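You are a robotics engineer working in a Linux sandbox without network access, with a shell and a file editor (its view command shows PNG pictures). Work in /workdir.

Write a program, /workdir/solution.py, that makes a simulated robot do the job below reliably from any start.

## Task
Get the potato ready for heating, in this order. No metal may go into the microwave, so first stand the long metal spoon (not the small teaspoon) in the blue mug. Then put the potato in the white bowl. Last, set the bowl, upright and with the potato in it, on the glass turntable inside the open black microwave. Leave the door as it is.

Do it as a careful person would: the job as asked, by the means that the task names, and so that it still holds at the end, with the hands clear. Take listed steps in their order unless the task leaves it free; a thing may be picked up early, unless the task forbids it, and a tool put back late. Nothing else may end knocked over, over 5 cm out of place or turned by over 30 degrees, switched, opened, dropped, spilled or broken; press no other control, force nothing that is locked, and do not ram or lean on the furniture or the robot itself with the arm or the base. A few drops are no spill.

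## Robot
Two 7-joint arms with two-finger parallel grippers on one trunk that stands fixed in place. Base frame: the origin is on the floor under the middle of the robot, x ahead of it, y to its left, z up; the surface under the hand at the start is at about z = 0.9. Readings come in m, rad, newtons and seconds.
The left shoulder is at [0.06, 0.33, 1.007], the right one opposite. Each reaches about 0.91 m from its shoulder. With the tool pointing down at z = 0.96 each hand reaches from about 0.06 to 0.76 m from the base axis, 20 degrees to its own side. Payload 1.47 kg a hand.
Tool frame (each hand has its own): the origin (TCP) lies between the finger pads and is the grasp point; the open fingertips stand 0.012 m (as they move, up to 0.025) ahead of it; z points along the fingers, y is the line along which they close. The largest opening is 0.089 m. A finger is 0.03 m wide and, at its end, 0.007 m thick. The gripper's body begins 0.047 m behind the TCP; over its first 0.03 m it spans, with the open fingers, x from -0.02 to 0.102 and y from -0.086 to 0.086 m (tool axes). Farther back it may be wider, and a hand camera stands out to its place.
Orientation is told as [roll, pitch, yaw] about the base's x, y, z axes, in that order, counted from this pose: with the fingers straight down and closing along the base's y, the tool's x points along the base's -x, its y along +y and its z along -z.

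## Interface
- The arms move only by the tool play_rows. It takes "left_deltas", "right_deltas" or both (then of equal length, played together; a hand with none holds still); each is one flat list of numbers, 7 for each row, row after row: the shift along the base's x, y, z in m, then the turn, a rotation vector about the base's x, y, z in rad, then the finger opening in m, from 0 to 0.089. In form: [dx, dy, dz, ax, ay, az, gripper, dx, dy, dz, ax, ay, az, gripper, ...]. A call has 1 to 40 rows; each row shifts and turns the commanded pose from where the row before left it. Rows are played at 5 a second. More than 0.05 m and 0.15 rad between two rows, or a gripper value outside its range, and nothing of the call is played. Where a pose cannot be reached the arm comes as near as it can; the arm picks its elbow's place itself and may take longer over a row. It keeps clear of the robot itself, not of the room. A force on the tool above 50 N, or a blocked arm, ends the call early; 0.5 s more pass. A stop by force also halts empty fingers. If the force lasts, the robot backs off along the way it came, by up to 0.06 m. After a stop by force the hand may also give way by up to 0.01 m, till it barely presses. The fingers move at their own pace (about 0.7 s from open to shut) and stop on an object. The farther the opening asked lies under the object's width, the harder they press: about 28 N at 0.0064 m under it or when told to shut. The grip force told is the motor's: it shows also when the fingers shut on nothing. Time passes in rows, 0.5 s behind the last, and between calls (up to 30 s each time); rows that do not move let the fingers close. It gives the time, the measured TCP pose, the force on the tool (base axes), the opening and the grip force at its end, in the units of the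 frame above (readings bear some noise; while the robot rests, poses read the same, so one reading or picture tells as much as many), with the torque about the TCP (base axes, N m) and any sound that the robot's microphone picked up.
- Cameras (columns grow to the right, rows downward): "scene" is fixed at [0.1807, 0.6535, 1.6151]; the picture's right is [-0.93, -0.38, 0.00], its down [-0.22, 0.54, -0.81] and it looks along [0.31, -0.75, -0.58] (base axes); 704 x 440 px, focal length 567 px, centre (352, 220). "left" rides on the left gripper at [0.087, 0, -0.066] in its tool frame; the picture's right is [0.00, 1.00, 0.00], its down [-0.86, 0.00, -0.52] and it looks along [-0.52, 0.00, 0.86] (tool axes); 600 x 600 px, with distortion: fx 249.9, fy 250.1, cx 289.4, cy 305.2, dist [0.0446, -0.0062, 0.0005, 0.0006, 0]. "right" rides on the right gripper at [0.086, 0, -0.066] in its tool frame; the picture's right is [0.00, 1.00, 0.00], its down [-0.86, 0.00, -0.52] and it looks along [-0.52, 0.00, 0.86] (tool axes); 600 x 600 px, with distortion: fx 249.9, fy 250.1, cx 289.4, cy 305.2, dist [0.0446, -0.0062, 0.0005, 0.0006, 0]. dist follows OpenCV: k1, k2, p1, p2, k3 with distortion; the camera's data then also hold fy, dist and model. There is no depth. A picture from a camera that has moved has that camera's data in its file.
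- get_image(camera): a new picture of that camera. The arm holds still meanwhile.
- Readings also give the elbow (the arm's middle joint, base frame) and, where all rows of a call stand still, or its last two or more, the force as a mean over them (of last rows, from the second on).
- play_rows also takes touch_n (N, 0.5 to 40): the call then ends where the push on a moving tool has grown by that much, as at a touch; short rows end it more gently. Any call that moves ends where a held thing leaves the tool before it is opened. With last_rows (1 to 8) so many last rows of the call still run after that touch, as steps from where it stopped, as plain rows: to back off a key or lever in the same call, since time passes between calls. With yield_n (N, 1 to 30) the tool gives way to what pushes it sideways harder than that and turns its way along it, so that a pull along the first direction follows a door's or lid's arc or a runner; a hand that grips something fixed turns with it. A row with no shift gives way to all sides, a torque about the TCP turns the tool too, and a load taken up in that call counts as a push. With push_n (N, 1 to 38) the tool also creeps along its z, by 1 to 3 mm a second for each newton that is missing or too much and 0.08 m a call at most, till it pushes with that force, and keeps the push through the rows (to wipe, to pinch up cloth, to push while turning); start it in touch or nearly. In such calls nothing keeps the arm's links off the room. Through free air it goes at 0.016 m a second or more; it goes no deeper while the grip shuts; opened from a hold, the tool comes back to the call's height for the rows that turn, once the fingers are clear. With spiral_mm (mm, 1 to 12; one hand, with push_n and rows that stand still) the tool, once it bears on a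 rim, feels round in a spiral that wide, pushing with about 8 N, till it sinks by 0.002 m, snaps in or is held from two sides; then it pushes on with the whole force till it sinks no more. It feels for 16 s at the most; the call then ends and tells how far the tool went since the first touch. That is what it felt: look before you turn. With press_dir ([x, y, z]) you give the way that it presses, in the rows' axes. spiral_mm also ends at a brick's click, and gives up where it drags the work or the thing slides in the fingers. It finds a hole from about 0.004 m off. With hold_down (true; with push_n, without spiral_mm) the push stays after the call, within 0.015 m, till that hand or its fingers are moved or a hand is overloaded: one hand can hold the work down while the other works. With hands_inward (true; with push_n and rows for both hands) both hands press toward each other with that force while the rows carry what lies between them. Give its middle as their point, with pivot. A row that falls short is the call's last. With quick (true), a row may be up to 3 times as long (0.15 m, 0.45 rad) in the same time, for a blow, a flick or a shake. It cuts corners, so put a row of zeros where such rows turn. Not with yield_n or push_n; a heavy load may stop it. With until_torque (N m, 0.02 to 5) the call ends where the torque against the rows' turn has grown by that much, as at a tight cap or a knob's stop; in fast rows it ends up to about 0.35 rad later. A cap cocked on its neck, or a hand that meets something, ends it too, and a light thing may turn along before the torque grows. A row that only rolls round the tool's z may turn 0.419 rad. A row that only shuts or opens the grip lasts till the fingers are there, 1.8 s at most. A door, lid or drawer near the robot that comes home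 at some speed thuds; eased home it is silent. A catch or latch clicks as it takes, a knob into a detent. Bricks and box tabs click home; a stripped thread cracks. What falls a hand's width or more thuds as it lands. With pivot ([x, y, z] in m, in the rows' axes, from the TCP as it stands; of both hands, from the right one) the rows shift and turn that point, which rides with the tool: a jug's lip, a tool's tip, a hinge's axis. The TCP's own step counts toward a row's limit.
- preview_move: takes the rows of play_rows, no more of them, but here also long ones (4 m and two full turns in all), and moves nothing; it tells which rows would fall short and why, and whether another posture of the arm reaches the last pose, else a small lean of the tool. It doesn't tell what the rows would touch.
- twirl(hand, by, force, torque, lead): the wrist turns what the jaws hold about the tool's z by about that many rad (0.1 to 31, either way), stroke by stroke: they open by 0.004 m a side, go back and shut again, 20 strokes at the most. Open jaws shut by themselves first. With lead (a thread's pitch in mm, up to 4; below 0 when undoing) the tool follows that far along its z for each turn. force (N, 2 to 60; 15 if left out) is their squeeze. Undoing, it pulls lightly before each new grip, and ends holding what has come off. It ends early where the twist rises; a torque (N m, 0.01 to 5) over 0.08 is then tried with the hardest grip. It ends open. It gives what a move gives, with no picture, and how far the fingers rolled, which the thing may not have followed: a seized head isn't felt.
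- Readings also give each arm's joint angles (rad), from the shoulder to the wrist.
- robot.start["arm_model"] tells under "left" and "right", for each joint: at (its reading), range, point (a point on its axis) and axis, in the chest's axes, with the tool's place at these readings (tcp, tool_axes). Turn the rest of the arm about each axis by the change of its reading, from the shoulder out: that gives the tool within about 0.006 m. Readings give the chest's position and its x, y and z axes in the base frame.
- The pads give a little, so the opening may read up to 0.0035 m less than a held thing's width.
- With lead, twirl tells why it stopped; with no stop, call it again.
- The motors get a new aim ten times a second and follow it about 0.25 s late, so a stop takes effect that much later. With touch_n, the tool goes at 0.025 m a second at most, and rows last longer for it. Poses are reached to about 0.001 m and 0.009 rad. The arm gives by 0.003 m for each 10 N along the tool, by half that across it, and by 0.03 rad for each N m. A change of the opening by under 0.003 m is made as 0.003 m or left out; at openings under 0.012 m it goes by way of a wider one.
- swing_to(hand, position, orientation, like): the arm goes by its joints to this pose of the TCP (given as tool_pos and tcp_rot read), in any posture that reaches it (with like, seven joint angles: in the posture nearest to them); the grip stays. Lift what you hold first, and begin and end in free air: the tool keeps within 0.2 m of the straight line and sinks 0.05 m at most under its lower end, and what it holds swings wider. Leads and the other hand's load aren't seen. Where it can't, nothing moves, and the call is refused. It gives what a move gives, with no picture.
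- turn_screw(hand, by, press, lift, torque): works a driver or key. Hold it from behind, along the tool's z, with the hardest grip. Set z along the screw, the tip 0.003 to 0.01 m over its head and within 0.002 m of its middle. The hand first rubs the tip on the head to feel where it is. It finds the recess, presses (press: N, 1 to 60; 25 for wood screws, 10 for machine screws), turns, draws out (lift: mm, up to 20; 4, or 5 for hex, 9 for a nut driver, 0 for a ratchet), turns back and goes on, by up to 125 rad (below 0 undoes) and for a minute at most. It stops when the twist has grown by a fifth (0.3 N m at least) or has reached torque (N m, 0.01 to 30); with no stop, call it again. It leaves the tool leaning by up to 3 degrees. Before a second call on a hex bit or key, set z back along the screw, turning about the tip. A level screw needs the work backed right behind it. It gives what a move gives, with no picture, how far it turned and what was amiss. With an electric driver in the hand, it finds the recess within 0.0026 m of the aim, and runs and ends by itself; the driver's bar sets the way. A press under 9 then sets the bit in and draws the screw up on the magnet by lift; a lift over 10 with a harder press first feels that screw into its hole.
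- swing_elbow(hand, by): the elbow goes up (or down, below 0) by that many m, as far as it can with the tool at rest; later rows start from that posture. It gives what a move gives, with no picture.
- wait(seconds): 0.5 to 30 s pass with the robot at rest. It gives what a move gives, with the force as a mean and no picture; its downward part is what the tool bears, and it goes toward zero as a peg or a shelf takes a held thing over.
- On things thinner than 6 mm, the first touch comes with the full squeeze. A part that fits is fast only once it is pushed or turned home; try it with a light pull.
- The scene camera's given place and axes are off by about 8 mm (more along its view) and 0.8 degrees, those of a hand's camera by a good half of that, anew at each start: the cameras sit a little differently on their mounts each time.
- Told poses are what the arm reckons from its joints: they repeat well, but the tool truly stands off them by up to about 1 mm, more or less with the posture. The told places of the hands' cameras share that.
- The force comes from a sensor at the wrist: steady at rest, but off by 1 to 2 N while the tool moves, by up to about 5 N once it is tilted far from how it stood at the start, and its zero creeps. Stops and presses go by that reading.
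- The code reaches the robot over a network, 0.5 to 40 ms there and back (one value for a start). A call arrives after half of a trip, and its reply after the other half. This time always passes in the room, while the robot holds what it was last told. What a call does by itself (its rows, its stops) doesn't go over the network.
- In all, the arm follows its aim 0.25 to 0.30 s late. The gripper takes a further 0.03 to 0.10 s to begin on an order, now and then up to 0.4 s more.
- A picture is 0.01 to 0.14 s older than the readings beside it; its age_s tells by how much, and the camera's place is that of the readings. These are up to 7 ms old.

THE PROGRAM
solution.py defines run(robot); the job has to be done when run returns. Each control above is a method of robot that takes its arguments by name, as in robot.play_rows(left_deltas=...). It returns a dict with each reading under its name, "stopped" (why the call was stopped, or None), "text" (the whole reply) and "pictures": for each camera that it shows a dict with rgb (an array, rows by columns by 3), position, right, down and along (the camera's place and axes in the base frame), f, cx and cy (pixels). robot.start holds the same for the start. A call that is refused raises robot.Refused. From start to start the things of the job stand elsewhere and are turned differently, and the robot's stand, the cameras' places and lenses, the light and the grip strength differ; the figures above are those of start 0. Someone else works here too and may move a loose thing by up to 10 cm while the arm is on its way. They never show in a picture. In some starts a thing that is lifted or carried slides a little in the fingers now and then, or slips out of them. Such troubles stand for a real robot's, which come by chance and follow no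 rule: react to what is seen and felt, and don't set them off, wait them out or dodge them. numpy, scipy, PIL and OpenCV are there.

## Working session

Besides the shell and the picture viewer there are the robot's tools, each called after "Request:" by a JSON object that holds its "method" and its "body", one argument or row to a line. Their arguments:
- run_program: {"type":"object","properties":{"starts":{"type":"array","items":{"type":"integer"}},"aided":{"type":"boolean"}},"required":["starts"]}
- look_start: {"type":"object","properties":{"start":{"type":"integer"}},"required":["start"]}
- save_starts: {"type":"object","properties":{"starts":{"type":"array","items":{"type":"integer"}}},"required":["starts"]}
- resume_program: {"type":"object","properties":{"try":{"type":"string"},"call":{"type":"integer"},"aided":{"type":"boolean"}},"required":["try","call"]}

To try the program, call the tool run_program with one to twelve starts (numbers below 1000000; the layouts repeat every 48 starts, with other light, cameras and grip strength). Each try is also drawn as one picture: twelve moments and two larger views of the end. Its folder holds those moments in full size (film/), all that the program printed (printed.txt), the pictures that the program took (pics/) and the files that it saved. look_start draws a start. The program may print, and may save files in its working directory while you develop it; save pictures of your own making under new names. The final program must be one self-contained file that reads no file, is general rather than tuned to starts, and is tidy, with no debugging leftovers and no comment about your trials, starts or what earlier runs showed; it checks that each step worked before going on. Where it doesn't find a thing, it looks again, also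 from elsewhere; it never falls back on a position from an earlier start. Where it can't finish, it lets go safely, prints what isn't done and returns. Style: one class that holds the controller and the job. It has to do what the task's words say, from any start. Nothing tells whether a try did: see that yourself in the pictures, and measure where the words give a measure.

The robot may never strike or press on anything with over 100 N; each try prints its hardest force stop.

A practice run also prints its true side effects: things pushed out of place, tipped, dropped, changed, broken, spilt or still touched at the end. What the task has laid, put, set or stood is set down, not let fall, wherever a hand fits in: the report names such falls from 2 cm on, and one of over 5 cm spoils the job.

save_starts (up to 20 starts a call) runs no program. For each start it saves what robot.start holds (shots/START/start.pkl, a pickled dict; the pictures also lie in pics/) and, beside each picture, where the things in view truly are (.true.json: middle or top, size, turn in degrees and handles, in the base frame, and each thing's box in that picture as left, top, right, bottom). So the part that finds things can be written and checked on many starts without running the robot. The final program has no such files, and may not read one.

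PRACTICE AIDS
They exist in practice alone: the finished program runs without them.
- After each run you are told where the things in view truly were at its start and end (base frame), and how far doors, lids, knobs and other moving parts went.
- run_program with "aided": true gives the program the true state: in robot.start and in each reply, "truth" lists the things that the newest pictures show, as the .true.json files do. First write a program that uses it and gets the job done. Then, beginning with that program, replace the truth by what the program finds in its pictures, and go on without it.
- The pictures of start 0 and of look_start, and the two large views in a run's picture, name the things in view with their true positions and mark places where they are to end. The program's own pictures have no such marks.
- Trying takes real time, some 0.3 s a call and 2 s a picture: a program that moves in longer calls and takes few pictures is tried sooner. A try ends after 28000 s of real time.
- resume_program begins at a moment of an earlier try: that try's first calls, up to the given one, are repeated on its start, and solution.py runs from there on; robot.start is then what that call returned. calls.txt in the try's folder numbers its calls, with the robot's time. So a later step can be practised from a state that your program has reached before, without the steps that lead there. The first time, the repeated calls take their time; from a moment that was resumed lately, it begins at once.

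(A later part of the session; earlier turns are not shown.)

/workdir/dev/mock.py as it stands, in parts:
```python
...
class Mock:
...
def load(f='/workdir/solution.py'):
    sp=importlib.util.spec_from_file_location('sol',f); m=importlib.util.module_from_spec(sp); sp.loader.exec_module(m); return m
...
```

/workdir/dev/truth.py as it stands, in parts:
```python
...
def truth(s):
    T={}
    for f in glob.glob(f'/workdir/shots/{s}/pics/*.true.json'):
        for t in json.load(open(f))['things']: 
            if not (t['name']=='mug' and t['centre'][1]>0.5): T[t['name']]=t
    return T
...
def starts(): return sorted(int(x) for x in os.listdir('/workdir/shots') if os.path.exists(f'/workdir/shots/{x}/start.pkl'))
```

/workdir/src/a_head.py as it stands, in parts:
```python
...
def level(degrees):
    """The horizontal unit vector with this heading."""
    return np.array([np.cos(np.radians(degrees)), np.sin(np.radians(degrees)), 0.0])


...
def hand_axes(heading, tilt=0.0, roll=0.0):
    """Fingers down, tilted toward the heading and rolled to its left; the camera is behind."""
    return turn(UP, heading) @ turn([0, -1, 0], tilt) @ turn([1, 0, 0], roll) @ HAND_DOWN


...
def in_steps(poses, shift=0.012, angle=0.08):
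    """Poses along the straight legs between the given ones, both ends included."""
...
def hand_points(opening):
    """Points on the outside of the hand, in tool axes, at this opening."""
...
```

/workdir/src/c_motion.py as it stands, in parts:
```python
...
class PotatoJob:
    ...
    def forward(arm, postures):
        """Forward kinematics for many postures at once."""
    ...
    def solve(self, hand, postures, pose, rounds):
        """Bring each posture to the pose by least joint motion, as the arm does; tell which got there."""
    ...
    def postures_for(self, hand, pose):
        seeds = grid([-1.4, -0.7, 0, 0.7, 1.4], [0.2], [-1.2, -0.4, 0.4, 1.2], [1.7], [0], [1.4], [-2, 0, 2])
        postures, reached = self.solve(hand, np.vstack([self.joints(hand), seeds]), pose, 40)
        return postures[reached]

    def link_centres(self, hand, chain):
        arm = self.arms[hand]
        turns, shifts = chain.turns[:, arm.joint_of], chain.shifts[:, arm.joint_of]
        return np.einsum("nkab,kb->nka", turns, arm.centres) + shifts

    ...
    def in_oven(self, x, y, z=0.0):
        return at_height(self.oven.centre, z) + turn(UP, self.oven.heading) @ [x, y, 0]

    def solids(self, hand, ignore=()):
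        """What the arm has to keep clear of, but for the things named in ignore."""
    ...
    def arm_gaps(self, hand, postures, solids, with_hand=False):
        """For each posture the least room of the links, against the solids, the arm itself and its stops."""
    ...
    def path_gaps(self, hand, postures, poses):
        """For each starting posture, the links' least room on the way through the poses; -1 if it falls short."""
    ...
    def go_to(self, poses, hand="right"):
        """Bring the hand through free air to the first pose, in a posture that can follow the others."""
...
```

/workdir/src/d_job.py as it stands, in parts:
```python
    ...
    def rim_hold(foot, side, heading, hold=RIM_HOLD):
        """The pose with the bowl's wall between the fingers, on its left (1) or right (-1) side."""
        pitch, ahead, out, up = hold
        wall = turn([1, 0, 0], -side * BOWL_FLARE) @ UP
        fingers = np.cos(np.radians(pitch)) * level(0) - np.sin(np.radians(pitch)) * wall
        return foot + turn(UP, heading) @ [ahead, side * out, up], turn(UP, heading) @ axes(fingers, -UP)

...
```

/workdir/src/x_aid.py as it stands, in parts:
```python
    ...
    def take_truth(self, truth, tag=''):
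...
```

```bash
cd /workdir; cat dev/mock.py; cat dev/allmock.sh; cat dev/t5.py; cat dev/base.py; cat dev/truth.py; cat dev/cam.py
```

```text
import sys,time,importlib.util,numpy as np,copy,os
from truth import *; from kin import *; from base import R0
class Refused(Exception): pass
class Mock:
    Refused=Refused
    def __init__(s,n,T=None):
        s.start=start(n); s.T=copy.deepcopy(list((T or truth(n)).values())); s.start['truth']=s.T
        s.arm={h:Arm(s.start,h) for h in('left','right')}; s.q={h:s.arm[h].at.copy() for h in s.arm}; s.o={h:0.089 for h in s.arm}; s.t=0; s.calls=0
    def reply(s):
        d={'stopped':None,'text':'','time':s.t}; s.calls+=1
        for h in s.arm:
            p,R,_,_=s.arm[h].fk(s.q[h]); d[h+'_tool_pos']=p.round(4).tolist(); d[h+'_tcp_rot']=Ro.from_matrix(R@R0).as_euler('xyz').round(4).tolist()
            d[h+'_joint angles']=s.q[h].round(3).tolist(); d[h+'_opening']=s.o[h]; d[h+'_force']=[0,0,0]; d[h+'_moment']=[0,0,0]; d[h+'_gripper_force']=0
        return d
    def play_rows(s,right_deltas=None,left_deltas=None,**k):
        h='right' if right_deltas else 'left'; right_deltas=right_deltas or left_deltas; p,R,_,_=s.arm[h].fk(s.q[h])
        for r in np.array(right_deltas).reshape(-1,7):
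            assert np.linalg.norm(r[:3])<=.05 and np.linalg.norm(r[3:6])<=.15 and 0<=r[6]<=.089
            p=p+r[:3]; R=Ro.from_rotvec(r[3:6]).as_matrix()@R; s.q[h],ok=s.arm[h].ik(p,R,s.q[h]); s.t+=.2; s.o[h]=r[6] if r[6]>0 else getattr(s,'shut',0.01)
            if not ok: print('MOCK: out of reach')
            if h=='right': s.carry(p,R,r[6])
        return s.reply()
    def carry(s,p,R,o):
        names={'spoon':0.012,'potato':0.066,'cereal bowl':0.016}
        if o<=0 and not getattr(s,'got',None):
            s.n=getattr(s,'n',-1)+1; t=[t for t in s.T if t['name']==list(names)[min(s.n,2)]][0]
            s.got=(t,R.T@(np.array(t['centre'])-p),R.copy(),t['yaw']); s.shut=names[t['name']]
        if o<=0:
            t,c,R1,yaw=s.got; t['centre']=(p+R@c).round(3).tolist(); s.o['right']=s.shut
            v=R@R1.T@[np.cos(np.radians(yaw)),np.sin(np.radians(yaw)),0]; t['yaw']=round(np.degrees(np.arctan2(v[1],v[0])))
            if t['name']=='spoon' and t['centre'][2]>.97: t['tilt']=80
        elif getattr(s,'got',None) and o>s.shut+.002: s.got=None
    def swing_to(s,hand,position,orientation,like):
        s.q[hand]=np.array(like); s.t+=1.5; return s.reply()
    def wait(s,seconds): s.t+=seconds; return s.reply()
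    def get_image(s,camera): return {'truth':s.T,'pictures':{}}
def load(f='/workdir/solution.py'):
    sp=importlib.util.spec_from_file_location('sol',f); m=importlib.util.module_from_spec(sp); sp.loader.exec_module(m); return m
if __name__=='__main__':
    m=load(); os.makedirs('/tmp/mock',exist_ok=True); os.chdir('/tmp/mock')
    for n in sys.argv[1:]:
        t=time.time(); m.run(Mock(int(n))); print('cpu',time.time()-t)
cd /workdir/dev
python3 -c "
from truth import *
print('\n'.join(str(s) for s in starts() if s<48))" | xargs -P2 -I{} sh -c 'OMP_NUM_THREADS=1 python3 mock.py {} > /tmp/mock_{}.txt 2>&1'
for i in $(seq 0 47); do [ -f /tmp/mock_$i.txt ] && echo $i $(grep -E "plan|UNFIN|MOCK|Error|cpu" /tmp/mock_$i.txt | sed 's/|.*//; s/^ *[0-9.]* plan//; s/\(0\.[0-9][0-9][0-9]\)[0-9]*/\1/' | uniq); done
from mock import *
m=load(); np.set_printoptions(precision=2,suppress=True,linewidth=200)
done=set()
for n in starts():
    T=truth(n); c=tuple(T['microwave cavity']['top'][:2])
    if c in done: continue
    done.add(c)
    J=m.PotatoJob(Mock(n)); J.take_truth(J.robot.T,'survey'); J.go_to([(np.array([0.30, 0.33, 1.36]), m.hand_axes(-80, 22))], hand="left"); J.spoon=J.bowl=J.mug=J.potato=None
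    for side in (1,-1):
        entry=-16+side*40
        B=[J.rim_hold(J.in_oven(-0.27,0,0.993),side,entry)]+[J.rim_hold(J.in_oven(-0.02,0,0.965),side,entry,h) for h in [m.RIM_HOLD]+m.RIM_EXIT]
        Q=J.postures_for('right',B[0]); r=J.path_gaps('right',Q,B); o=np.argsort(-r)
        print('RES',n,c,side,len(Q),(r>0.012).sum(),[(Q[i],round(r[i],3)) for i in o[:2]])
import numpy as np, pickle
from scipy.spatial.transform import Rotation as Ro
R0=np.diag([-1.,1,-1])
def unit(v):
    v=np.asarray(v,float); return v/np.linalg.norm(v)
def frame(z,x):
    z=unit(z); x=np.asarray(x,float); x=unit(x-z*(x@z)); return np.column_stack([x,np.cross(z,x),z])
def Rz(a): return Ro.from_rotvec([0,0,np.radians(a)]).as_matrix()
class B:
    def __init__(s,robot):
        s.r=robot; s.last=robot.start; s.n=0
        s.cmd={h:s.pose(h) for h in('left','right')}; s.g={h:min(0.089,robot.start[h+'_opening']) for h in('left','right')}
    def pose(s,h):
        return np.array(s.last[h+'_tool_pos']), Ro.from_euler('xyz',s.last[h+'_tcp_rot']).as_matrix()@R0
    def rows(s,h,way,step=0.03,turn=0.12):
        p,R=s.pose(h); rows=[]
        for w in way:
            q=np.array(w[0],float) if w[0] is not None else p; Q=w[1] if w[1] is not None else R
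            if len(w)>2: s.g[h]=w[2]
            rv=Ro.from_matrix(Q@R.T).as_rotvec()
            n=max(1,int(np.ceil(max(np.linalg.norm(q-p)/step,np.linalg.norm(rv)/turn))))
            rows+=[[*((q-p)/n),*(rv/n),s.g[h]]]*n
            p,R=q,Q
        return rows
    def go(s,h,way,step=0.03,turn=0.12,**k):
        rows=s.rows(h,way,step,turn)
        for i in range(0,len(rows),40):
            s.last=s.r.play_rows(**{h+'_deltas':[float(x) for r in rows[i:i+40] for x in r]},**k)
            if s.last['stopped']: break
        print('GO',h,s.last['stopped'],s.last[h+'_tool_pos'],s.last[h+'_tcp_rot'],'F',s.last[h+'_force'],'M',s.last[h+'_moment'],'o',s.last[h+'_opening'],s.last[h+'_gripper_force'],'q',s.last[h+'_joint angles'],list(s.last.get('pictures',{})))
        return s.last
    def pic(s,c,name=None):
        r=s.r.get_image(camera=c); 
        pickle.dump({'reply':r,'last':{k:v for k,v in s.last.items() if k!='pictures'}},open(f'p{s.n:02d}_{c}.pkl','wb')); s.n+=1
        return r
import json,glob,os,pickle
def truth(s):
    T={}
    for f in glob.glob(f'/workdir/shots/{s}/pics/*.true.json'):
        for t in json.load(open(f))['things']: 
            if not (t['name']=='mug' and t['centre'][1]>0.5): T[t['name']]=t
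    return T
def start(s): return pickle.load(open(f'/workdir/shots/{s}/start.pkl','rb'))
def starts(): return sorted(int(x) for x in os.listdir('/workdir/shots') if os.path.exists(f'/workdir/shots/{x}/start.pkl'))
import numpy as np, cv2, json
class Cam:
    def __init__(s,d,rgb=None):
        s.p=np.array(d['position'],float); s.R=np.column_stack([d['right'],d['down'],d['along']]).astype(float)
        s.K=np.array([[d['f'],0,d['cx']],[0,d.get('fy',d['f']),d['cy']],[0,0,1.]]); s.dist=np.array(d.get('dist',[0]*5),float)
        s.rgb=d['rgb'] if rgb is None else rgb
    @staticmethod
    def load(f):
        return Cam(json.load(open(f+'.json')),cv2.imread(f+'.png')[:,:,::-1].copy())
    def rays(s,uv):
        n=cv2.undistortPoints(np.array(uv,float).reshape(-1,1,2),s.K,s.dist).reshape(-1,2)
        d=np.c_[n,np.ones(len(n))]@s.R.T
        return d/np.linalg.norm(d,axis=1)[:,None]
    def onz(s,uv,z):
        d=s.rays(uv); return s.p+d*((z-s.p[2])/d[:,2])[:,None]
    def proj(s,X):
        c=(np.array(X,float).reshape(-1,3)-s.p)@s.R
        return cv2.projectPoints(c,np.zeros(3),np.zeros(3),s.K,s.dist)[0].reshape(-1,2)
def tri(obs):
    A=np.zeros((3,3));b=np.zeros(3);L=[]
    for c,uv in obs:
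        d=c.rays(uv)[0];M=np.eye(3)-np.outer(d,d);A+=M;b+=M@c.p;L.append((M,c.p))
    X=np.linalg.solve(A,b); return X,max(np.linalg.norm(M@(X-p)) for M,p in L)
```

```bash
cd /workdir/dev; cat > t6.py <<'E'
from mock import *
m=load(); np.set_printoptions(precision=2,suppress=True,linewidth=200)
done=set()
for n in starts():
    T=truth(n); c=tuple(T['microwave cavity']['top'][:2])
    if c in done: continue
    done.add(c)
    J=m.PotatoJob(Mock(n)); J.take_truth(J.robot.T,'survey'); J.go_to([(np.array([0.30, 0.33, 1.36]), m.hand_axes(-80, 22))], hand="left"); J.spoon=J.bowl=J.mug=J.potato=None
    for side,ang in ((1,40),(1,30),(-1,40),(-1,25)):
        entry=-16+side*ang
        B=[J.rim_hold(J.in_oven(-0.27,0,0.993),side,entry)]+[J.rim_hold(J.in_oven(-0.02,0,0.965),side,entry,h) for h in [m.RIM_HOLD]+m.RIM_EXIT]
        Q=J.postures_for('right',B[0]); r=J.path_gaps('right',Q,B); o=np.argsort(-r)
        q=Q[o[:1]]; S=J.solids('right'); worst={}
        arm=J.arms['right']
        for pose in m.in_steps(B,0.025,0.12):
            q,_=J.solve('right',q,pose,4); ch=J.forward(arm,q); C=J.link_centres('right',ch)[0]
            for k,s in S.items():
                d=s(C)-arm.radii
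                if d.min()<worst.get(k,(1,))[0]: worst[k]=(round(d.min(),3),int(d.argmin())//4)
            g=J.arm_gaps('right',q,{})[0]
            if g<worst.get('self',(1,))[0]: worst['self']=(round(g,3),q[0].copy())
        print('RES',n,c,side,ang,(r>0.012).sum(),Q[o[0]],round(r[o[0]],3),{k:v for k,v in worst.items() if v[0]<0.02})
E
python3 t6.py | grep RES | sed 's/np.float64//g'
```

```text
RES 0 (0.873, -0.23) 1 40 0 [ 0.98 -0.11 -0.58  2.22 -1.3   0.23 -1.76] 0.012 {'oven roof': ((0.016), 8), 'panel': ((0.016), 6), 'self': ((0.012), array([ 0.08,  0.4 , -0.  ,  2.06, -0.41, -0.77, -2.88]))}
RES 0 (0.873, -0.23) 1 30 18 [ 0.79 -0.05 -0.32  2.15 -1.25  0.41 -1.64] 0.016 {'oven roof': ((0.016), 8)}
RES 0 (0.873, -0.23) -1 40 0 [-1.02 -0.74  1.33  2.2  -0.19  0.67 -1.87] 0.001 {'post': ((0.014), 2), 'oven roof': ((0.016), 8), 'door': ((0.001), 7)}
RES 0 (0.873, -0.23) -1 25 33 [ 0.81 -0.2  -0.34  2.26 -1.24  0.83 -1.42] 0.014 {'oven roof': ((0.014), 8)}
RES 1 (0.923, -0.23) 1 40 9 [-1.3  -0.57  1.68  2.08  1.19  0.17  2.54] 0.016 {'oven roof': ((0.016), 8)}
RES 1 (0.923, -0.23) 1 30 20 [ 1.59  0.24 -1.26  2.05 -0.8   0.18 -1.96] 0.016 {'oven roof': ((0.016), 8), 'self': ((0.019), array([ 0.6 ,  0.6 , -0.52,  1.83, -0.11, -0.65, -2.78]))}
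RES 1 (0.923, -0.23) -1 40 0 [-1.28 -0.85  1.47  2.05  0.04  0.65 -2.04] 0.001 {'oven roof': ((0.016), 8), 'door': ((0.001), 7)}
RES 1 (0.923, -0.23) -1 25 37 [-1.09 -0.31  1.36  2.16 -0.82  0.48 -1.68] 0.014 {'oven roof': ((0.014), 8)}
RES 2 (0.923, -0.18) 1 40 7 [-1.3  -0.83  1.63  1.98  1.32  0.35  2.63] 0.016 {'oven roof': ((0.016), 8)}
RES 2 (0.923, -0.18) 1 30 19 [-0.04  0.2   0.61  1.89 -1.29  0.55 -1.64] 0.016 {'oven roof': ((0.016), 8)}
RES 2 (0.923, -0.18) -1 40 0 [ 1.72  0.38 -1.27  1.89 -0.69  0.91 -1.51] 0.001 {'oven roof': ((0.016), 8), 'door': ((0.001), 7)}
RES 2 (0.923, -0.18) -1 25 36 [-1.22 -0.28  1.6   2.06 -0.84  0.6  -1.61] 0.014 {'oven roof': ((0.014), 8)}
RES 8 (0.923, -0.28) 1 40 10 [ 1.86  0.41 -1.5   2.15  1.18  0.09  2.4 ] 0.016 {'oven roof': ((0.016), 8)}
RES 8 (0.923, -0.28) 1 30 25 [-1.34 -0.79  1.58  2.07  1.25  0.3   2.68] 0.016 {'oven roof': ((0.016), 8), 'self': ((0.019), array([-2.4 , -1.14,  2.  ,  1.06,  1.28,  0.53,  2.78]))}
RES 8 (0.923, -0.28) -1 40 0 [-0.04 -0.01  0.46  2.07 -1.11  0.96 -1.37] 0.001 {'oven roof': ((0.016), 8), 'door': ((0.001), 7)}
RES 8 (0.923, -0.28) -1 25 37 [-1.03 -0.32  1.18  2.23 -0.83  0.37 -1.74] 0.014 {'oven roof': ((0.014), 8)}
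RES 10 (0.923, -0.33) 1 40 8 [-1.2  -0.25  1.53  2.21  1.15  0.03  2.28] 0.016 {'oven roof': ((0.016), 8)}
RES 10 (0.923, -0.33) 1 30 17 [-1.35 -0.63  1.57  2.13  1.26  0.21  2.53] 0.016 {'oven roof': ((0.016), 8)}
RES 10 (0.923, -0.33) -1 40 0 [-1.3  -0.77  1.36  2.23  0.03  0.44 -2.18] 0.001 {'oven roof': ((0.016), 8), 'door': ((0.001), 7)}
RES 10 (0.923, -0.33) -1 25 37 [-1.28 -0.61  1.32  2.34  0.16  0.16 -2.56] 0.014 {'oven roof': ((0.014), 8)}
RES 11 (0.873, -0.18) 1 40 0 [ 1.64 -0.05 -1.13  2.14 -1.28  0.31 -1.71] 0.01 {'oven roof': ((0.016), 8), 'panel': ((0.016), 6), 'self': ((0.01), array([ 0.33,  0.42, -0.16,  2.04, -0.27, -0.75, -2.91]))}
RES 11 (0.873, -0.18) 1 30 16 [-1.11 -0.48  1.55  2.16 -0.23  0.17 -2.27] 0.016 {'oven roof': ((0.016), 8), 'self': ((0.018), array([-2.19, -0.56,  2.39,  2.  ,  0.05, -0.67, -2.8 ]))}
RES 11 (0.873, -0.18) -1 40 0 [-0.01  0.04  0.72  2.   -1.06  1.21 -1.26] 0.001 {'oven roof': ((0.016), 8), 'door': ((0.001), 7)}
RES 11 (0.873, -0.18) -1 25 32 [-0.72 -0.33  1.16  2.21 -0.82  0.62 -1.59] 0.014 {'oven roof': ((0.014), 8)}
RES 23 (0.873, -0.38) 1 40 12 [-1.03 -0.63  1.15  2.36  1.59  0.41  1.97] 0.016 {'oven roof': ((0.016), 8)}
RES 23 (0.873, -0.38) 1 30 14 [ 1.34 -0.48 -1.09  2.32 -1.58  0.48 -1.76] 0.016 {'oven roof': ((0.016), 8), 'self': ((0.019), array([ 1.88, -0.95, -1.66,  1.87, -2.78,  0.33, -1.28]))}
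RES 23 (0.873, -0.38) -1 40 0 [-1.31 -1.18  1.27  2.39  0.88  0.55 -2.88] 0.001 {'post': ((0.007), 2), 'counter': ((0.016), 2), 'oven roof': ((0.016), 8), 'door': ((0.001), 7), 'self': ((0.011), array([-1.47, -1.12,  1.36,  2.27,  0.89,  0.49, -2.89]))}
RES 23 (0.873, -0.38) -1 25 36 [ 0.08 -0.32 -0.08  2.42 -1.26  0.41 -1.64] 0.014 {'oven roof': ((0.014), 8)}
RES 28 (0.873, -0.28) 1 40 5 [-0.95 -0.53  1.35  2.29  1.32  0.15  2.36] 0.016 {'oven roof': ((0.016), 8)}
RES 28 (0.873, -0.28) 1 30 17 [ 0.51 -0.12 -0.16  2.24 -1.27  0.31 -1.69] 0.016 {'oven roof': ((0.016), 8)}
RES 28 (0.873, -0.28) -1 40 0 [-0.12 -0.19  0.55  2.23 -1.02  0.92 -1.38] 0.001 {'oven roof': ((0.016), 8), 'door': ((0.001), 7)}
RES 28 (0.873, -0.28) -1 25 36 [ 0.53 -0.26 -0.2   2.34 -1.25  0.7  -1.49] 0.014 {'oven roof': ((0.014), 8)}
```

```bash
cd /workdir; sed -n '/def free_the_elbow/,/^    def [a-z_]*(/p' runs/008_start0/solution.py; cat runs/008_start0/printed.txt | cut -c1-260 | tail -50
```

```text
    def free_the_elbow(self, poses, ignore=()):
        """See that the right arm can follow the poses, if need be by turning its elbow with the tool at rest."""
        here, solids = self.pose(), self.solids("right", ignore)
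        postures = self.joints("right")[None]
        as_it_is = self.path_gaps("right", postures, [here] + poses, ignore)[0]
        if as_it_is > 0.012:
            return True
        walks = []
        for sign in (1, -1):
            walk, way = [postures[0]], None
            for _ in range(24):
                idle = np.linalg.svd(self.jacobian(self.forward(self.arms["right"], walk[-1][None]))[0])[2][-1]
                way = idle * (sign if way is None else np.sign(idle @ way))
                following, reached = self.solve("right", (walk[-1] + 0.15 * way)[None], here, 4)
                if not reached[0] or self.arm_gaps("right", following, solids)[0] < 0.008:
                    break
                walk.append(following[0])
            walks += [walk[1:end + 1] for end in range(1, len(walk))]
        if walks:
            room = self.path_gaps("right", np.array([walk[-1] for walk in walks]), [here] + poses, ignore)
            best = np.argmax(np.minimum(room, 0.03) - 0.0005 * np.array([len(walk) for walk in walks]))
            if room[best] > max(as_it_is, 0.006):
                return self.swing_through("right", walks[best][::-3][::-1])
        return as_it_is > 0.004

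    def play(self, rows, **options):
      truth  spoon ([0.475, -0.014, 0.959], -81.0, 33) [0.9, 1.018]
      truth  mug ([0.269, 0.11, 0.947], 8.0, 0) [0.9, 0.995]
      truth  potato ([0.332, -0.047, 0.926], -166.0, 0) [0.9, 0.953]
      truth  cereal bowl ([0.48, -0.07, 0.934], -90.0, 0) [0.9, 0.968]
SWING 2.0 None [ 0.61 -0.23 -0.22  1.41  0.08  1.97 -1.45] [ 0.04 -0.   -0.03 -0.   -0.   -0.    0.01]
SWING 3.9 None [ 0.35 -0.26 -0.2   1.33  0.2   2.08 -0.4 ] [ 0.06 -0.01 -0.04  0.   -0.01 -0.01  0.02]
SWING 5.8 None [ 0.09 -0.28 -0.19  1.24  0.32  2.19  0.65] [ 0.02 -0.   -0.02  0.   -0.   -0.01  0.01]
SWING 7.7 None [-0.17 -0.31 -0.18  1.16  0.44  2.3   1.7 ] [ 0.03 -0.   -0.02  0.   -0.01 -0.    0.01]
   7.7 look park True: stop=None p=[0.3528, -0.1701, 1.2686] F=[0.2, 0.3, -0.1] M=[-0.04, 0.02, 0.0] o=0.0887 g=0.0 q=[1.093, -0.288, -0.417, 1.398, -0.127, 2.005, -2.505] []
SWING 10.9 None [ 1.07 -0.06 -0.51  0.96 -0.04  2.24 -2.61] [-0.01  0.    0.01  0.   -0.    0.    0.  ]
SWING 14.7 None [ 0.94  0.02 -0.42  1.12  0.6   1.62 -1.78] [-2.58 -0.7   1.43 -0.06  1.1   0.59 -0.23]
SWING 16.4 None [-2.22 -0.45  1.18  0.45  2.28  2.33 -1.5 ] [ 0.02  0.01  0.05  0.   -0.08 -0.01 -0.01]
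SWING 18.3 None [-2.   -0.43  1.3   0.79  1.88  1.82 -0.47] [-0.01  0.02  0.05 -0.02 -0.03 -0.01  0.  ]
SWING 20.2 None [-1.8  -0.42  1.36  1.12  1.55  1.33  0.58] [ 0.02  0.03  0.03  0.   -0.04 -0.02 -0.  ]
SWING 22.2 None [-1.58 -0.39  1.47  1.46  1.17  0.82  1.62] [ 0.02  0.01  0.    0.01 -0.02 -0.01  0.01]
SWING 24.1 None [-1.38 -0.39  1.55  1.79  0.83  0.33  2.66] [ 0.   -0.01 -0.01  0.    0.02  0.01 -0.01]
SWING 25.5 None [-1.57 -0.44  1.82  1.83  1.49  0.21  2.04] [ 0.01 -0.02 -0.03 -0.    0.01  0.02  0.01]
SWING 26.9 None [-1.78 -0.48  2.1   1.87  2.13  0.09  1.43] [ 0.04 -0.03 -0.06  0.01 -0.02  0.03  0.04]
chosen 0 0 [-1.78 -0.48  2.1   1.87  2.13  0.09  1.43]
  26.9 front: stop=None p=[0.6859, -0.1247, 1.0256] F=[0.0, 0.2, 0.5] M=[-0.03, 0.03, -0.04] o=0.0163 g=0.0 q=[-1.733, -0.506, 2.047, 1.88, 2.107, 0.119, 1.478] []
(30, 30, -0.07) UP [ 0.7726 -0.1476  1.0957] roof gap -0.0039 [-0.023 -0.032 -0.064] F [0.1, 0.3, -0.2] M [-0.03, -0.04, -0.06] False
(30, 30, -0.07) DOWN [ 0.7732 -0.1493  0.9907] {'oven floor': (np.float64(0.0177), array([0.016, 0.015, 0.025])), 'turntable': (np.float64(-0.0062), array([ 0.016, -0.008,  0.025]))} F [0.5, 0.1, 0.3] M [-0.01, -0.04, 0.0] True
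(30, 30, -0.03) UP [ 0.8113 -0.1592  1.0445] roof gap -0.0067 [-0.056 -0.016 -0.122] F [0.1, 0.4, -0.7] M [-0.02, -0.06, -0.08] True
(30, 30, -0.03) DOWN [ 0.811  -0.1598  0.9907] {'oven floor': (np.float64(0.0096), array([ 0.099, -0.014, -0.059])), 'turntable': (np.float64(-0.0062), array([ 0.016, -0.015,  0.025]))} F [0.5, 0.2, 0.8] M [-0.04, 0.01, -0.04] True
(30, 30, 0.0) UP [ 0.84   -0.1679  1.0445] roof gap -0.0086 [-0.056  0.016 -0.122] F [0.5, 0.2, -0.4] M [-0.02, -0.01, -0.05] True
(30, 30, 0.0) DOWN [ 0.8388 -0.168   1.0023] {'oven floor': (np.float64(-0.004), array([ 0.105, -0.014, -0.069])), 'turntable': (np.float64(0.0053), array([0.016, 0.015, 0.025]))} F [0.4, 0.1, 1.1] M [-0.07, 0.11, -0.02] True
(30, 38, -0.02) UP [ 0.8167 -0.1638  1.0356] roof gap -0.0089 [-0.056  0.016 -0.122] F [0.6, -0.1, -0.6] M [0.0, 0.01, 0.0] True
(30, 38, -0.02) DOWN [ 0.8166 -0.1643  0.9922] {'oven floor': (np.float64(0.0085), array([ 0.099, -0.014, -0.059])), 'turntable': (np.float64(-0.0064), array([0.016, 0.015, 0.025]))} F [0.1, 0.4, 0.6] M [-0.03, -0.01, -0.05] True
(30, 38, -0.04) UP [ 0.7982 -0.1589  1.0355] roof gap -0.0064 [-0.056 -0.016 -0.122] F [0.5, 0.1, 0.1] M [-0.02, 0.05, -0.02] True
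(30, 38, -0.04) DOWN [ 0.7979 -0.1593  0.9923] {'oven floor': (np.float64(0.0176), array([0.016, 0.015, 0.025])), 'turntable': (np.float64(-0.0064), array([0.016, 0.015, 0.025]))} F [-0.1, 0.4, 0.7] M [-0.02, -0.02, -0.04] True
(30, 38, -0.06) UP [ 0.7786 -0.1538  1.0477] roof gap -0.005 [-0.056 -0.016 -0.094] F [-0.1, 0.4, -0.6] M [-0.03, -0.09, -0.05] True
(30, 38, -0.06) DOWN [ 0.7785 -0.1536  0.9992] {'oven floor': (np.float64(0.0246), array([0.016, 0.015, 0.025])), 'turntable': (np.float64(0.0006), array([0.016, 0.008, 0.025]))} F [-0.1, -0.1, 0.7] M [0.02, -0.01, 0.0] True
(20, 38, -0.03) UP [ 0.8193 -0.1563  1.0351] roof gap -0.0087 [-0.056  0.    -0.122] F [0.2, -0.1, -1.0] M [0.01, -0.09, -0.01] True
(20, 38, -0.03) DOWN [ 0.8181 -0.1562  0.9924] {'oven floor': (np.float64(0.0178), array([ 0.016, -0.015,  0.025])), 'turntable': (np.float64(-0.0062), array([ 0.016, -0.015,  0.025]))} F [0.5, 0.2, 0.7] M [-0.02, 0.02, -0.03] True
(40, 38, -0.03) UP [ 0.7978 -0.1687  1.0351] roof gap -0.0086 [-0.056 -0.016 -0.122] F [0.2, 0.2, -1.3] M [0.02, -0.09, -0.02] True
(40, 38, -0.03) DOWN [ 0.7975 -0.1698  0.9923] {'oven floor': (np.float64(0.0128), array([ 0.099, -0.014, -0.059])), 'turntable': (np.float64(-0.0063), array([ 0.016, -0.015,  0.025]))} F [0.8, 0.0, 0.8] M [-0.02, 0.01, 0.02] True
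(30, 24, -0.03) UP [ 0.8134 -0.1583  1.0535] roof gap -0.0031 [-0.056 -0.016 -0.108] F [0.2, -0.1, -0.9] M [0.04, -0.09, -0.01] True
(30, 24, -0.03) DOWN [ 0.8131 -0.1591  0.9888] {'oven floor': (np.float64(0.0022), array([ 0.099, -0.014, -0.059])), 'turntable': (np.float64(-0.0067), array([0.016, 0.015, 0.025]))} F [0.3, 0.4, 1.0] M [0.0, 0.0, -0.04] True
```

```bash
cd /workdir/dev; cat gs3.py; cat > t7.py <<'E'
from mock import *
m=load(); np.set_printoptions(precision=3,suppress=True,linewidth=200)
J=m.PotatoJob(Mock(0)); J.take_truth(J.robot.T,'survey'); J.spoon=J.bowl=J.mug=J.potato=None
for side,ang in ((1,45),(1,40),(1,35),(1,30),(1,25),(1,20),(-1,30),(-1,25),(-1,20)):
    entry=-16+side*ang
    foot=J.in_oven(-0.02,0,0.965); J.bowl=foot
    B=[J.rim_hold(foot,side,entry,h) for h in [m.RIM_HOLD]+m.RIM_EXIT]
    B.append((B[-1][0]-0.12*m.level(-16),B[-1][1]))
    S=J.solids('right'); worst={}
    P=m.hand_points(m.RIM_OPENING)
    for p,r in m.in_steps(B,0.004,0.03):
        X=P@r.T+p
        for k,s in S.items():
            worst[k]=min(worst.get(k,1),float(s(X).min()))
    print(side,ang,{k:round(v,4) for k,v in worst.items() if v<0.03})
E
python3 t7.py | grep -v truth
```

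```text
from mock import *
m=load(); from scipy import optimize
J=m.PotatoJob(Mock(0)); J.take_truth(J.robot.T)
S=J.oven_solids(); UP=m.UP
S['turntable']=m.cylinder(J.oven.centre,0.125,0.965)
S['lip']=lambda P: np.hypot(np.hypot(*(P[...,:2]-J.oven.centre[:2]).T).T-0.122,P[...,2]-0.968)-0.004
S={k:S[k] for k in('oven floor','oven roof','oven left','oven right','turntable','lip','door','panel','counter')}
def rim(side,heading,pitch=38,along=0.001,out=0.068,up=0.0615,flare=19):
    wall=m.turn([1,0,0],-side*flare)@UP
    z=np.cos(np.radians(pitch))*np.array([1.,0,0])-np.sin(np.radians(pitch))*wall
    t=m.turn(UP,heading)
    return t@np.array([along,side*out,up]), t@m.axes(z,-UP)
def dense(o):
    H=m.hand_points(o); 
    return np.vstack([H,m.grid(np.linspace(-.02,.026,6),np.linspace(-.044,.044,12),[-.047]),m.grid([.028],np.linspace(-.044,.044,12),[-.052,-.06,-.07])]+[m.ring(0.04,14)-z*UP for z in (0.22,0.24,0.26)])
def report(side,h,dx,way,o=0.034,show=True):
    foot=J.in_oven(dx,0,0.965); H=dense(o); shell=m.bowl_shell(foot)
    poses=[rim(side,-16+side*h,*w) for w in way]; poses=[(p+foot,r) for p,r in poses]
    st=m.in_steps(poses,0.004,0.04); P=np.array([H@r.T+p for p,r in st])
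    g={k:s(P).min(1) for k,s in S.items()}; g['bowl']=shell(P).min(1)
    fing=(H[:,2]>-0.04); g['finger']=shell(P[:,fing]).min(1)
    if show:
        for k in g:
            if g[k].min()<0.02: print('  ',k,(g[k][::2]*1000).round().astype(int))
    return g
if __name__=='__main__':
  for side,h in ((1,40),(-1,35)):
    def way(x): return [(38,.001,.068,.0635)]+[(w[0]*1000,w[1],w[2],w[3]) for w in x.reshape(-1,4)]+[(x[-4]*1000,x[-3]-0.10,x[-2],x[-1])]
    def f(x):
        g=report(side,h,-0.015,way(x),show=False)
        return np.mean([np.exp(-v/0.003).mean() for v in g.values()])+np.mean([np.exp(-v/0.003).max() for v in g.values()])*0.1
    x0=np.array([[.026,-.004,.072,.076],[.014,-.012,.078,.095]]).ravel()
    o=optimize.minimize(f,x0,method='Nelder-Mead',options=dict(initial_simplex=x0+np.vstack([np.zeros(8),0.005*np.eye(8)]),maxfev=700))
    print(side,h,np.round(way(o.x),3)); report(side,h,-0.015,way(o.x))
1 45 {'oven floor': 0.0241, 'oven roof': 0.0022, 'turntable': 0.0141, 'bowl': -0.0008}
1 40 {'oven floor': 0.0246, 'oven roof': 0.0034, 'turntable': 0.0142, 'bowl': -0.0008}
1 35 {'oven floor': 0.0249, 'oven roof': 0.0036, 'turntable': 0.0142, 'bowl': -0.0008}
1 30 {'oven floor': 0.0249, 'oven roof': 0.0028, 'oven left': 0.027, 'turntable': 0.014, 'bowl': -0.0008}
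1 25 {'oven floor': 0.0245, 'oven roof': 0.001, 'oven left': 0.0204, 'turntable': 0.0138, 'bowl': -0.0008}
1 20 {'oven floor': 0.0241, 'oven roof': -0.0023, 'oven left': 0.0147, 'turntable': 0.0135, 'bowl': -0.0008}
-1 30 {'oven floor': 0.0249, 'oven roof': 0.0028, 'turntable': 0.014, 'bowl': -0.0008}
-1 25 {'oven floor': 0.0245, 'oven roof': 0.001, 'turntable': 0.0138, 'bowl': -0.0008}
-1 20 {'oven floor': 0.0241, 'oven roof': -0.0023, 'turntable': 0.0135, 'bowl': -0.0008}
```

```bash
cd /workdir/dev; cat > t7.py <<'E'
from mock import *
m=load(); np.set_printoptions(precision=3,suppress=True,linewidth=200)
J=m.PotatoJob(Mock(0)); J.take_truth(J.robot.T,'survey'); J.spoon=J.bowl=J.mug=J.potato=None
for side,ang in ((1,35),):
    entry=-16+side*ang
    foot=J.in_oven(-0.02,0,0.965); J.bowl=foot
    B=[J.rim_hold(foot,side,entry,h) for h in [m.RIM_HOLD]+m.RIM_EXIT]
    B.append((B[-1][0]-0.12*m.level(-16),B[-1][1]))
    S=J.solids('right'); worst={}
    P=m.hand_points(m.RIM_OPENING)
    for p,r in m.in_steps(B,0.004,0.03)[:30]:
        X=P@r.T+p
        d=S['bowl'](X); e=S['oven roof'](X); print(p-foot,round(d.min(),4),P[d.argmin()],round(e.min(),4),P[e.argmin()])
E
python3 t7.py | grep -v truth; grep -n "rim_hold\|RIM\|pitch" ../runs/006_start0/solution.py | head -20
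```

```text
[-0.021  0.065  0.061] -0.0008 [ 0.026 -0.044 -0.047] 0.0036 [-0.034 -0.016 -0.155]
[-0.022  0.064  0.064] 0.0001 [ 0.026 -0.044 -0.047] 0.0051 [-0.037  0.    -0.14 ]
[-0.023  0.064  0.066] 0.001 [ 0.026 -0.044 -0.047] 0.0059 [-0.037  0.    -0.14 ]
[-0.024  0.064  0.068] 0.0019 [ 0.026 -0.044 -0.047] 0.0065 [-0.048  0.016 -0.12 ]
[-0.025  0.063  0.071] 0.0028 [ 0.026 -0.044 -0.047] 0.0062 [-0.048  0.016 -0.12 ]
[-0.026  0.063  0.073] 0.0037 [ 0.026 -0.044 -0.047] 0.0061 [-0.048  0.016 -0.12 ]
[-0.027  0.063  0.075] 0.0047 [ 0.026 -0.044 -0.047] 0.006 [-0.048  0.016 -0.12 ]
[-0.028  0.062  0.078] 0.0056 [ 0.026 -0.044 -0.047] 0.006 [-0.048  0.    -0.12 ]
[-0.029  0.062  0.08 ] 0.0066 [ 0.026 -0.044 -0.047] 0.006 [-0.048 -0.016 -0.12 ]
[-0.03   0.063  0.082] 0.0077 [ 0.026 -0.044 -0.047] 0.0061 [-0.048 -0.016 -0.12 ]
[-0.032  0.064  0.085] 0.0088 [ 0.026 -0.044 -0.047] 0.0063 [-0.048 -0.016 -0.12 ]
[-0.033  0.065  0.087] 0.01 [ 0.026 -0.044 -0.047] 0.0066 [-0.048 -0.016 -0.12 ]
[-0.035  0.066  0.09 ] 0.0112 [ 0.026 -0.044 -0.047] 0.0079 [-0.048 -0.016 -0.12 ]
[-0.037  0.068  0.092] 0.0125 [ 0.026 -0.044 -0.047] 0.0098 [-0.048 -0.016 -0.11 ]
[-0.038  0.069  0.095] 0.0137 [ 0.026 -0.044 -0.047] 0.0101 [-0.048 -0.016 -0.11 ]
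[-0.04   0.07   0.097] 0.014 [ 0.016 -0.018  0.024] 0.0111 [-0.048 -0.016 -0.11 ]
[-0.041  0.071  0.1  ] 0.0149 [ 0.016 -0.018  0.024] 0.0122 [-0.048 -0.016 -0.1  ]
[-0.043  0.072  0.102] 0.0164 [ 0.016 -0.018  0.024] 0.0124 [-0.048 -0.016 -0.1  ]
[-0.047  0.071  0.102] 0.0164 [ 0.016 -0.018  0.024] 0.0131 [-0.048 -0.016 -0.1  ]
[-0.05   0.07   0.102] 0.0164 [ 0.016 -0.018  0.024] 0.0137 [-0.048 -0.016 -0.09 ]
[-0.054  0.068  0.102] 0.0162 [ 0.016 -0.018  0.024] 0.014 [-0.048 -0.016 -0.09 ]
[-0.058  0.067  0.102] 0.016 [ 0.016 -0.018  0.024] 0.015 [-0.048 -0.016 -0.09 ]
[-0.062  0.066  0.102] 0.0157 [ 0.016 -0.018  0.024] 0.0151 [-0.048 -0.016 -0.08 ]
[-0.065  0.065  0.103] 0.0153 [ 0.016 -0.018  0.024] 0.0157 [-0.048 -0.016 -0.08 ]
[-0.069  0.064  0.103] 0.015 [ 0.016 -0.018  0.024] 0.0169 [-0.048 -0.016 -0.08 ]
[-0.073  0.062  0.103] 0.0147 [ 0.016 -0.018  0.024] 0.0186 [-0.048 -0.016 -0.08 ]
[-0.077  0.061  0.103] 0.0146 [ 0.016 -0.018  0.024] 0.0207 [-0.048 -0.016 -0.08 ]
[-0.08   0.06   0.103] 0.0147 [ 0.016 -0.018  0.024] 0.0231 [-0.048 -0.016 -0.08 ]
[-0.084  0.059  0.103] 0.015 [ 0.016 -0.025  0.024] 0.0257 [-0.048 -0.016 -0.08 ]
[-0.088  0.058  0.103] 0.0149 [ 0.016 -0.025  0.024] 0.0284 [-0.048 -0.016 -0.08 ]
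615:    def rim_grip(self, side, pitch, flare, depth, heading):
619:        z = np.cos(np.radians(pitch)) * ahead - np.sin(np.radians(pitch)) * wall
625:    def do_bowl(self, side=-1, pitch=38, flare=20, depth=0.010):
630:            p, r, wall = self.rim_grip(side, pitch, flare, depth, heading)
```

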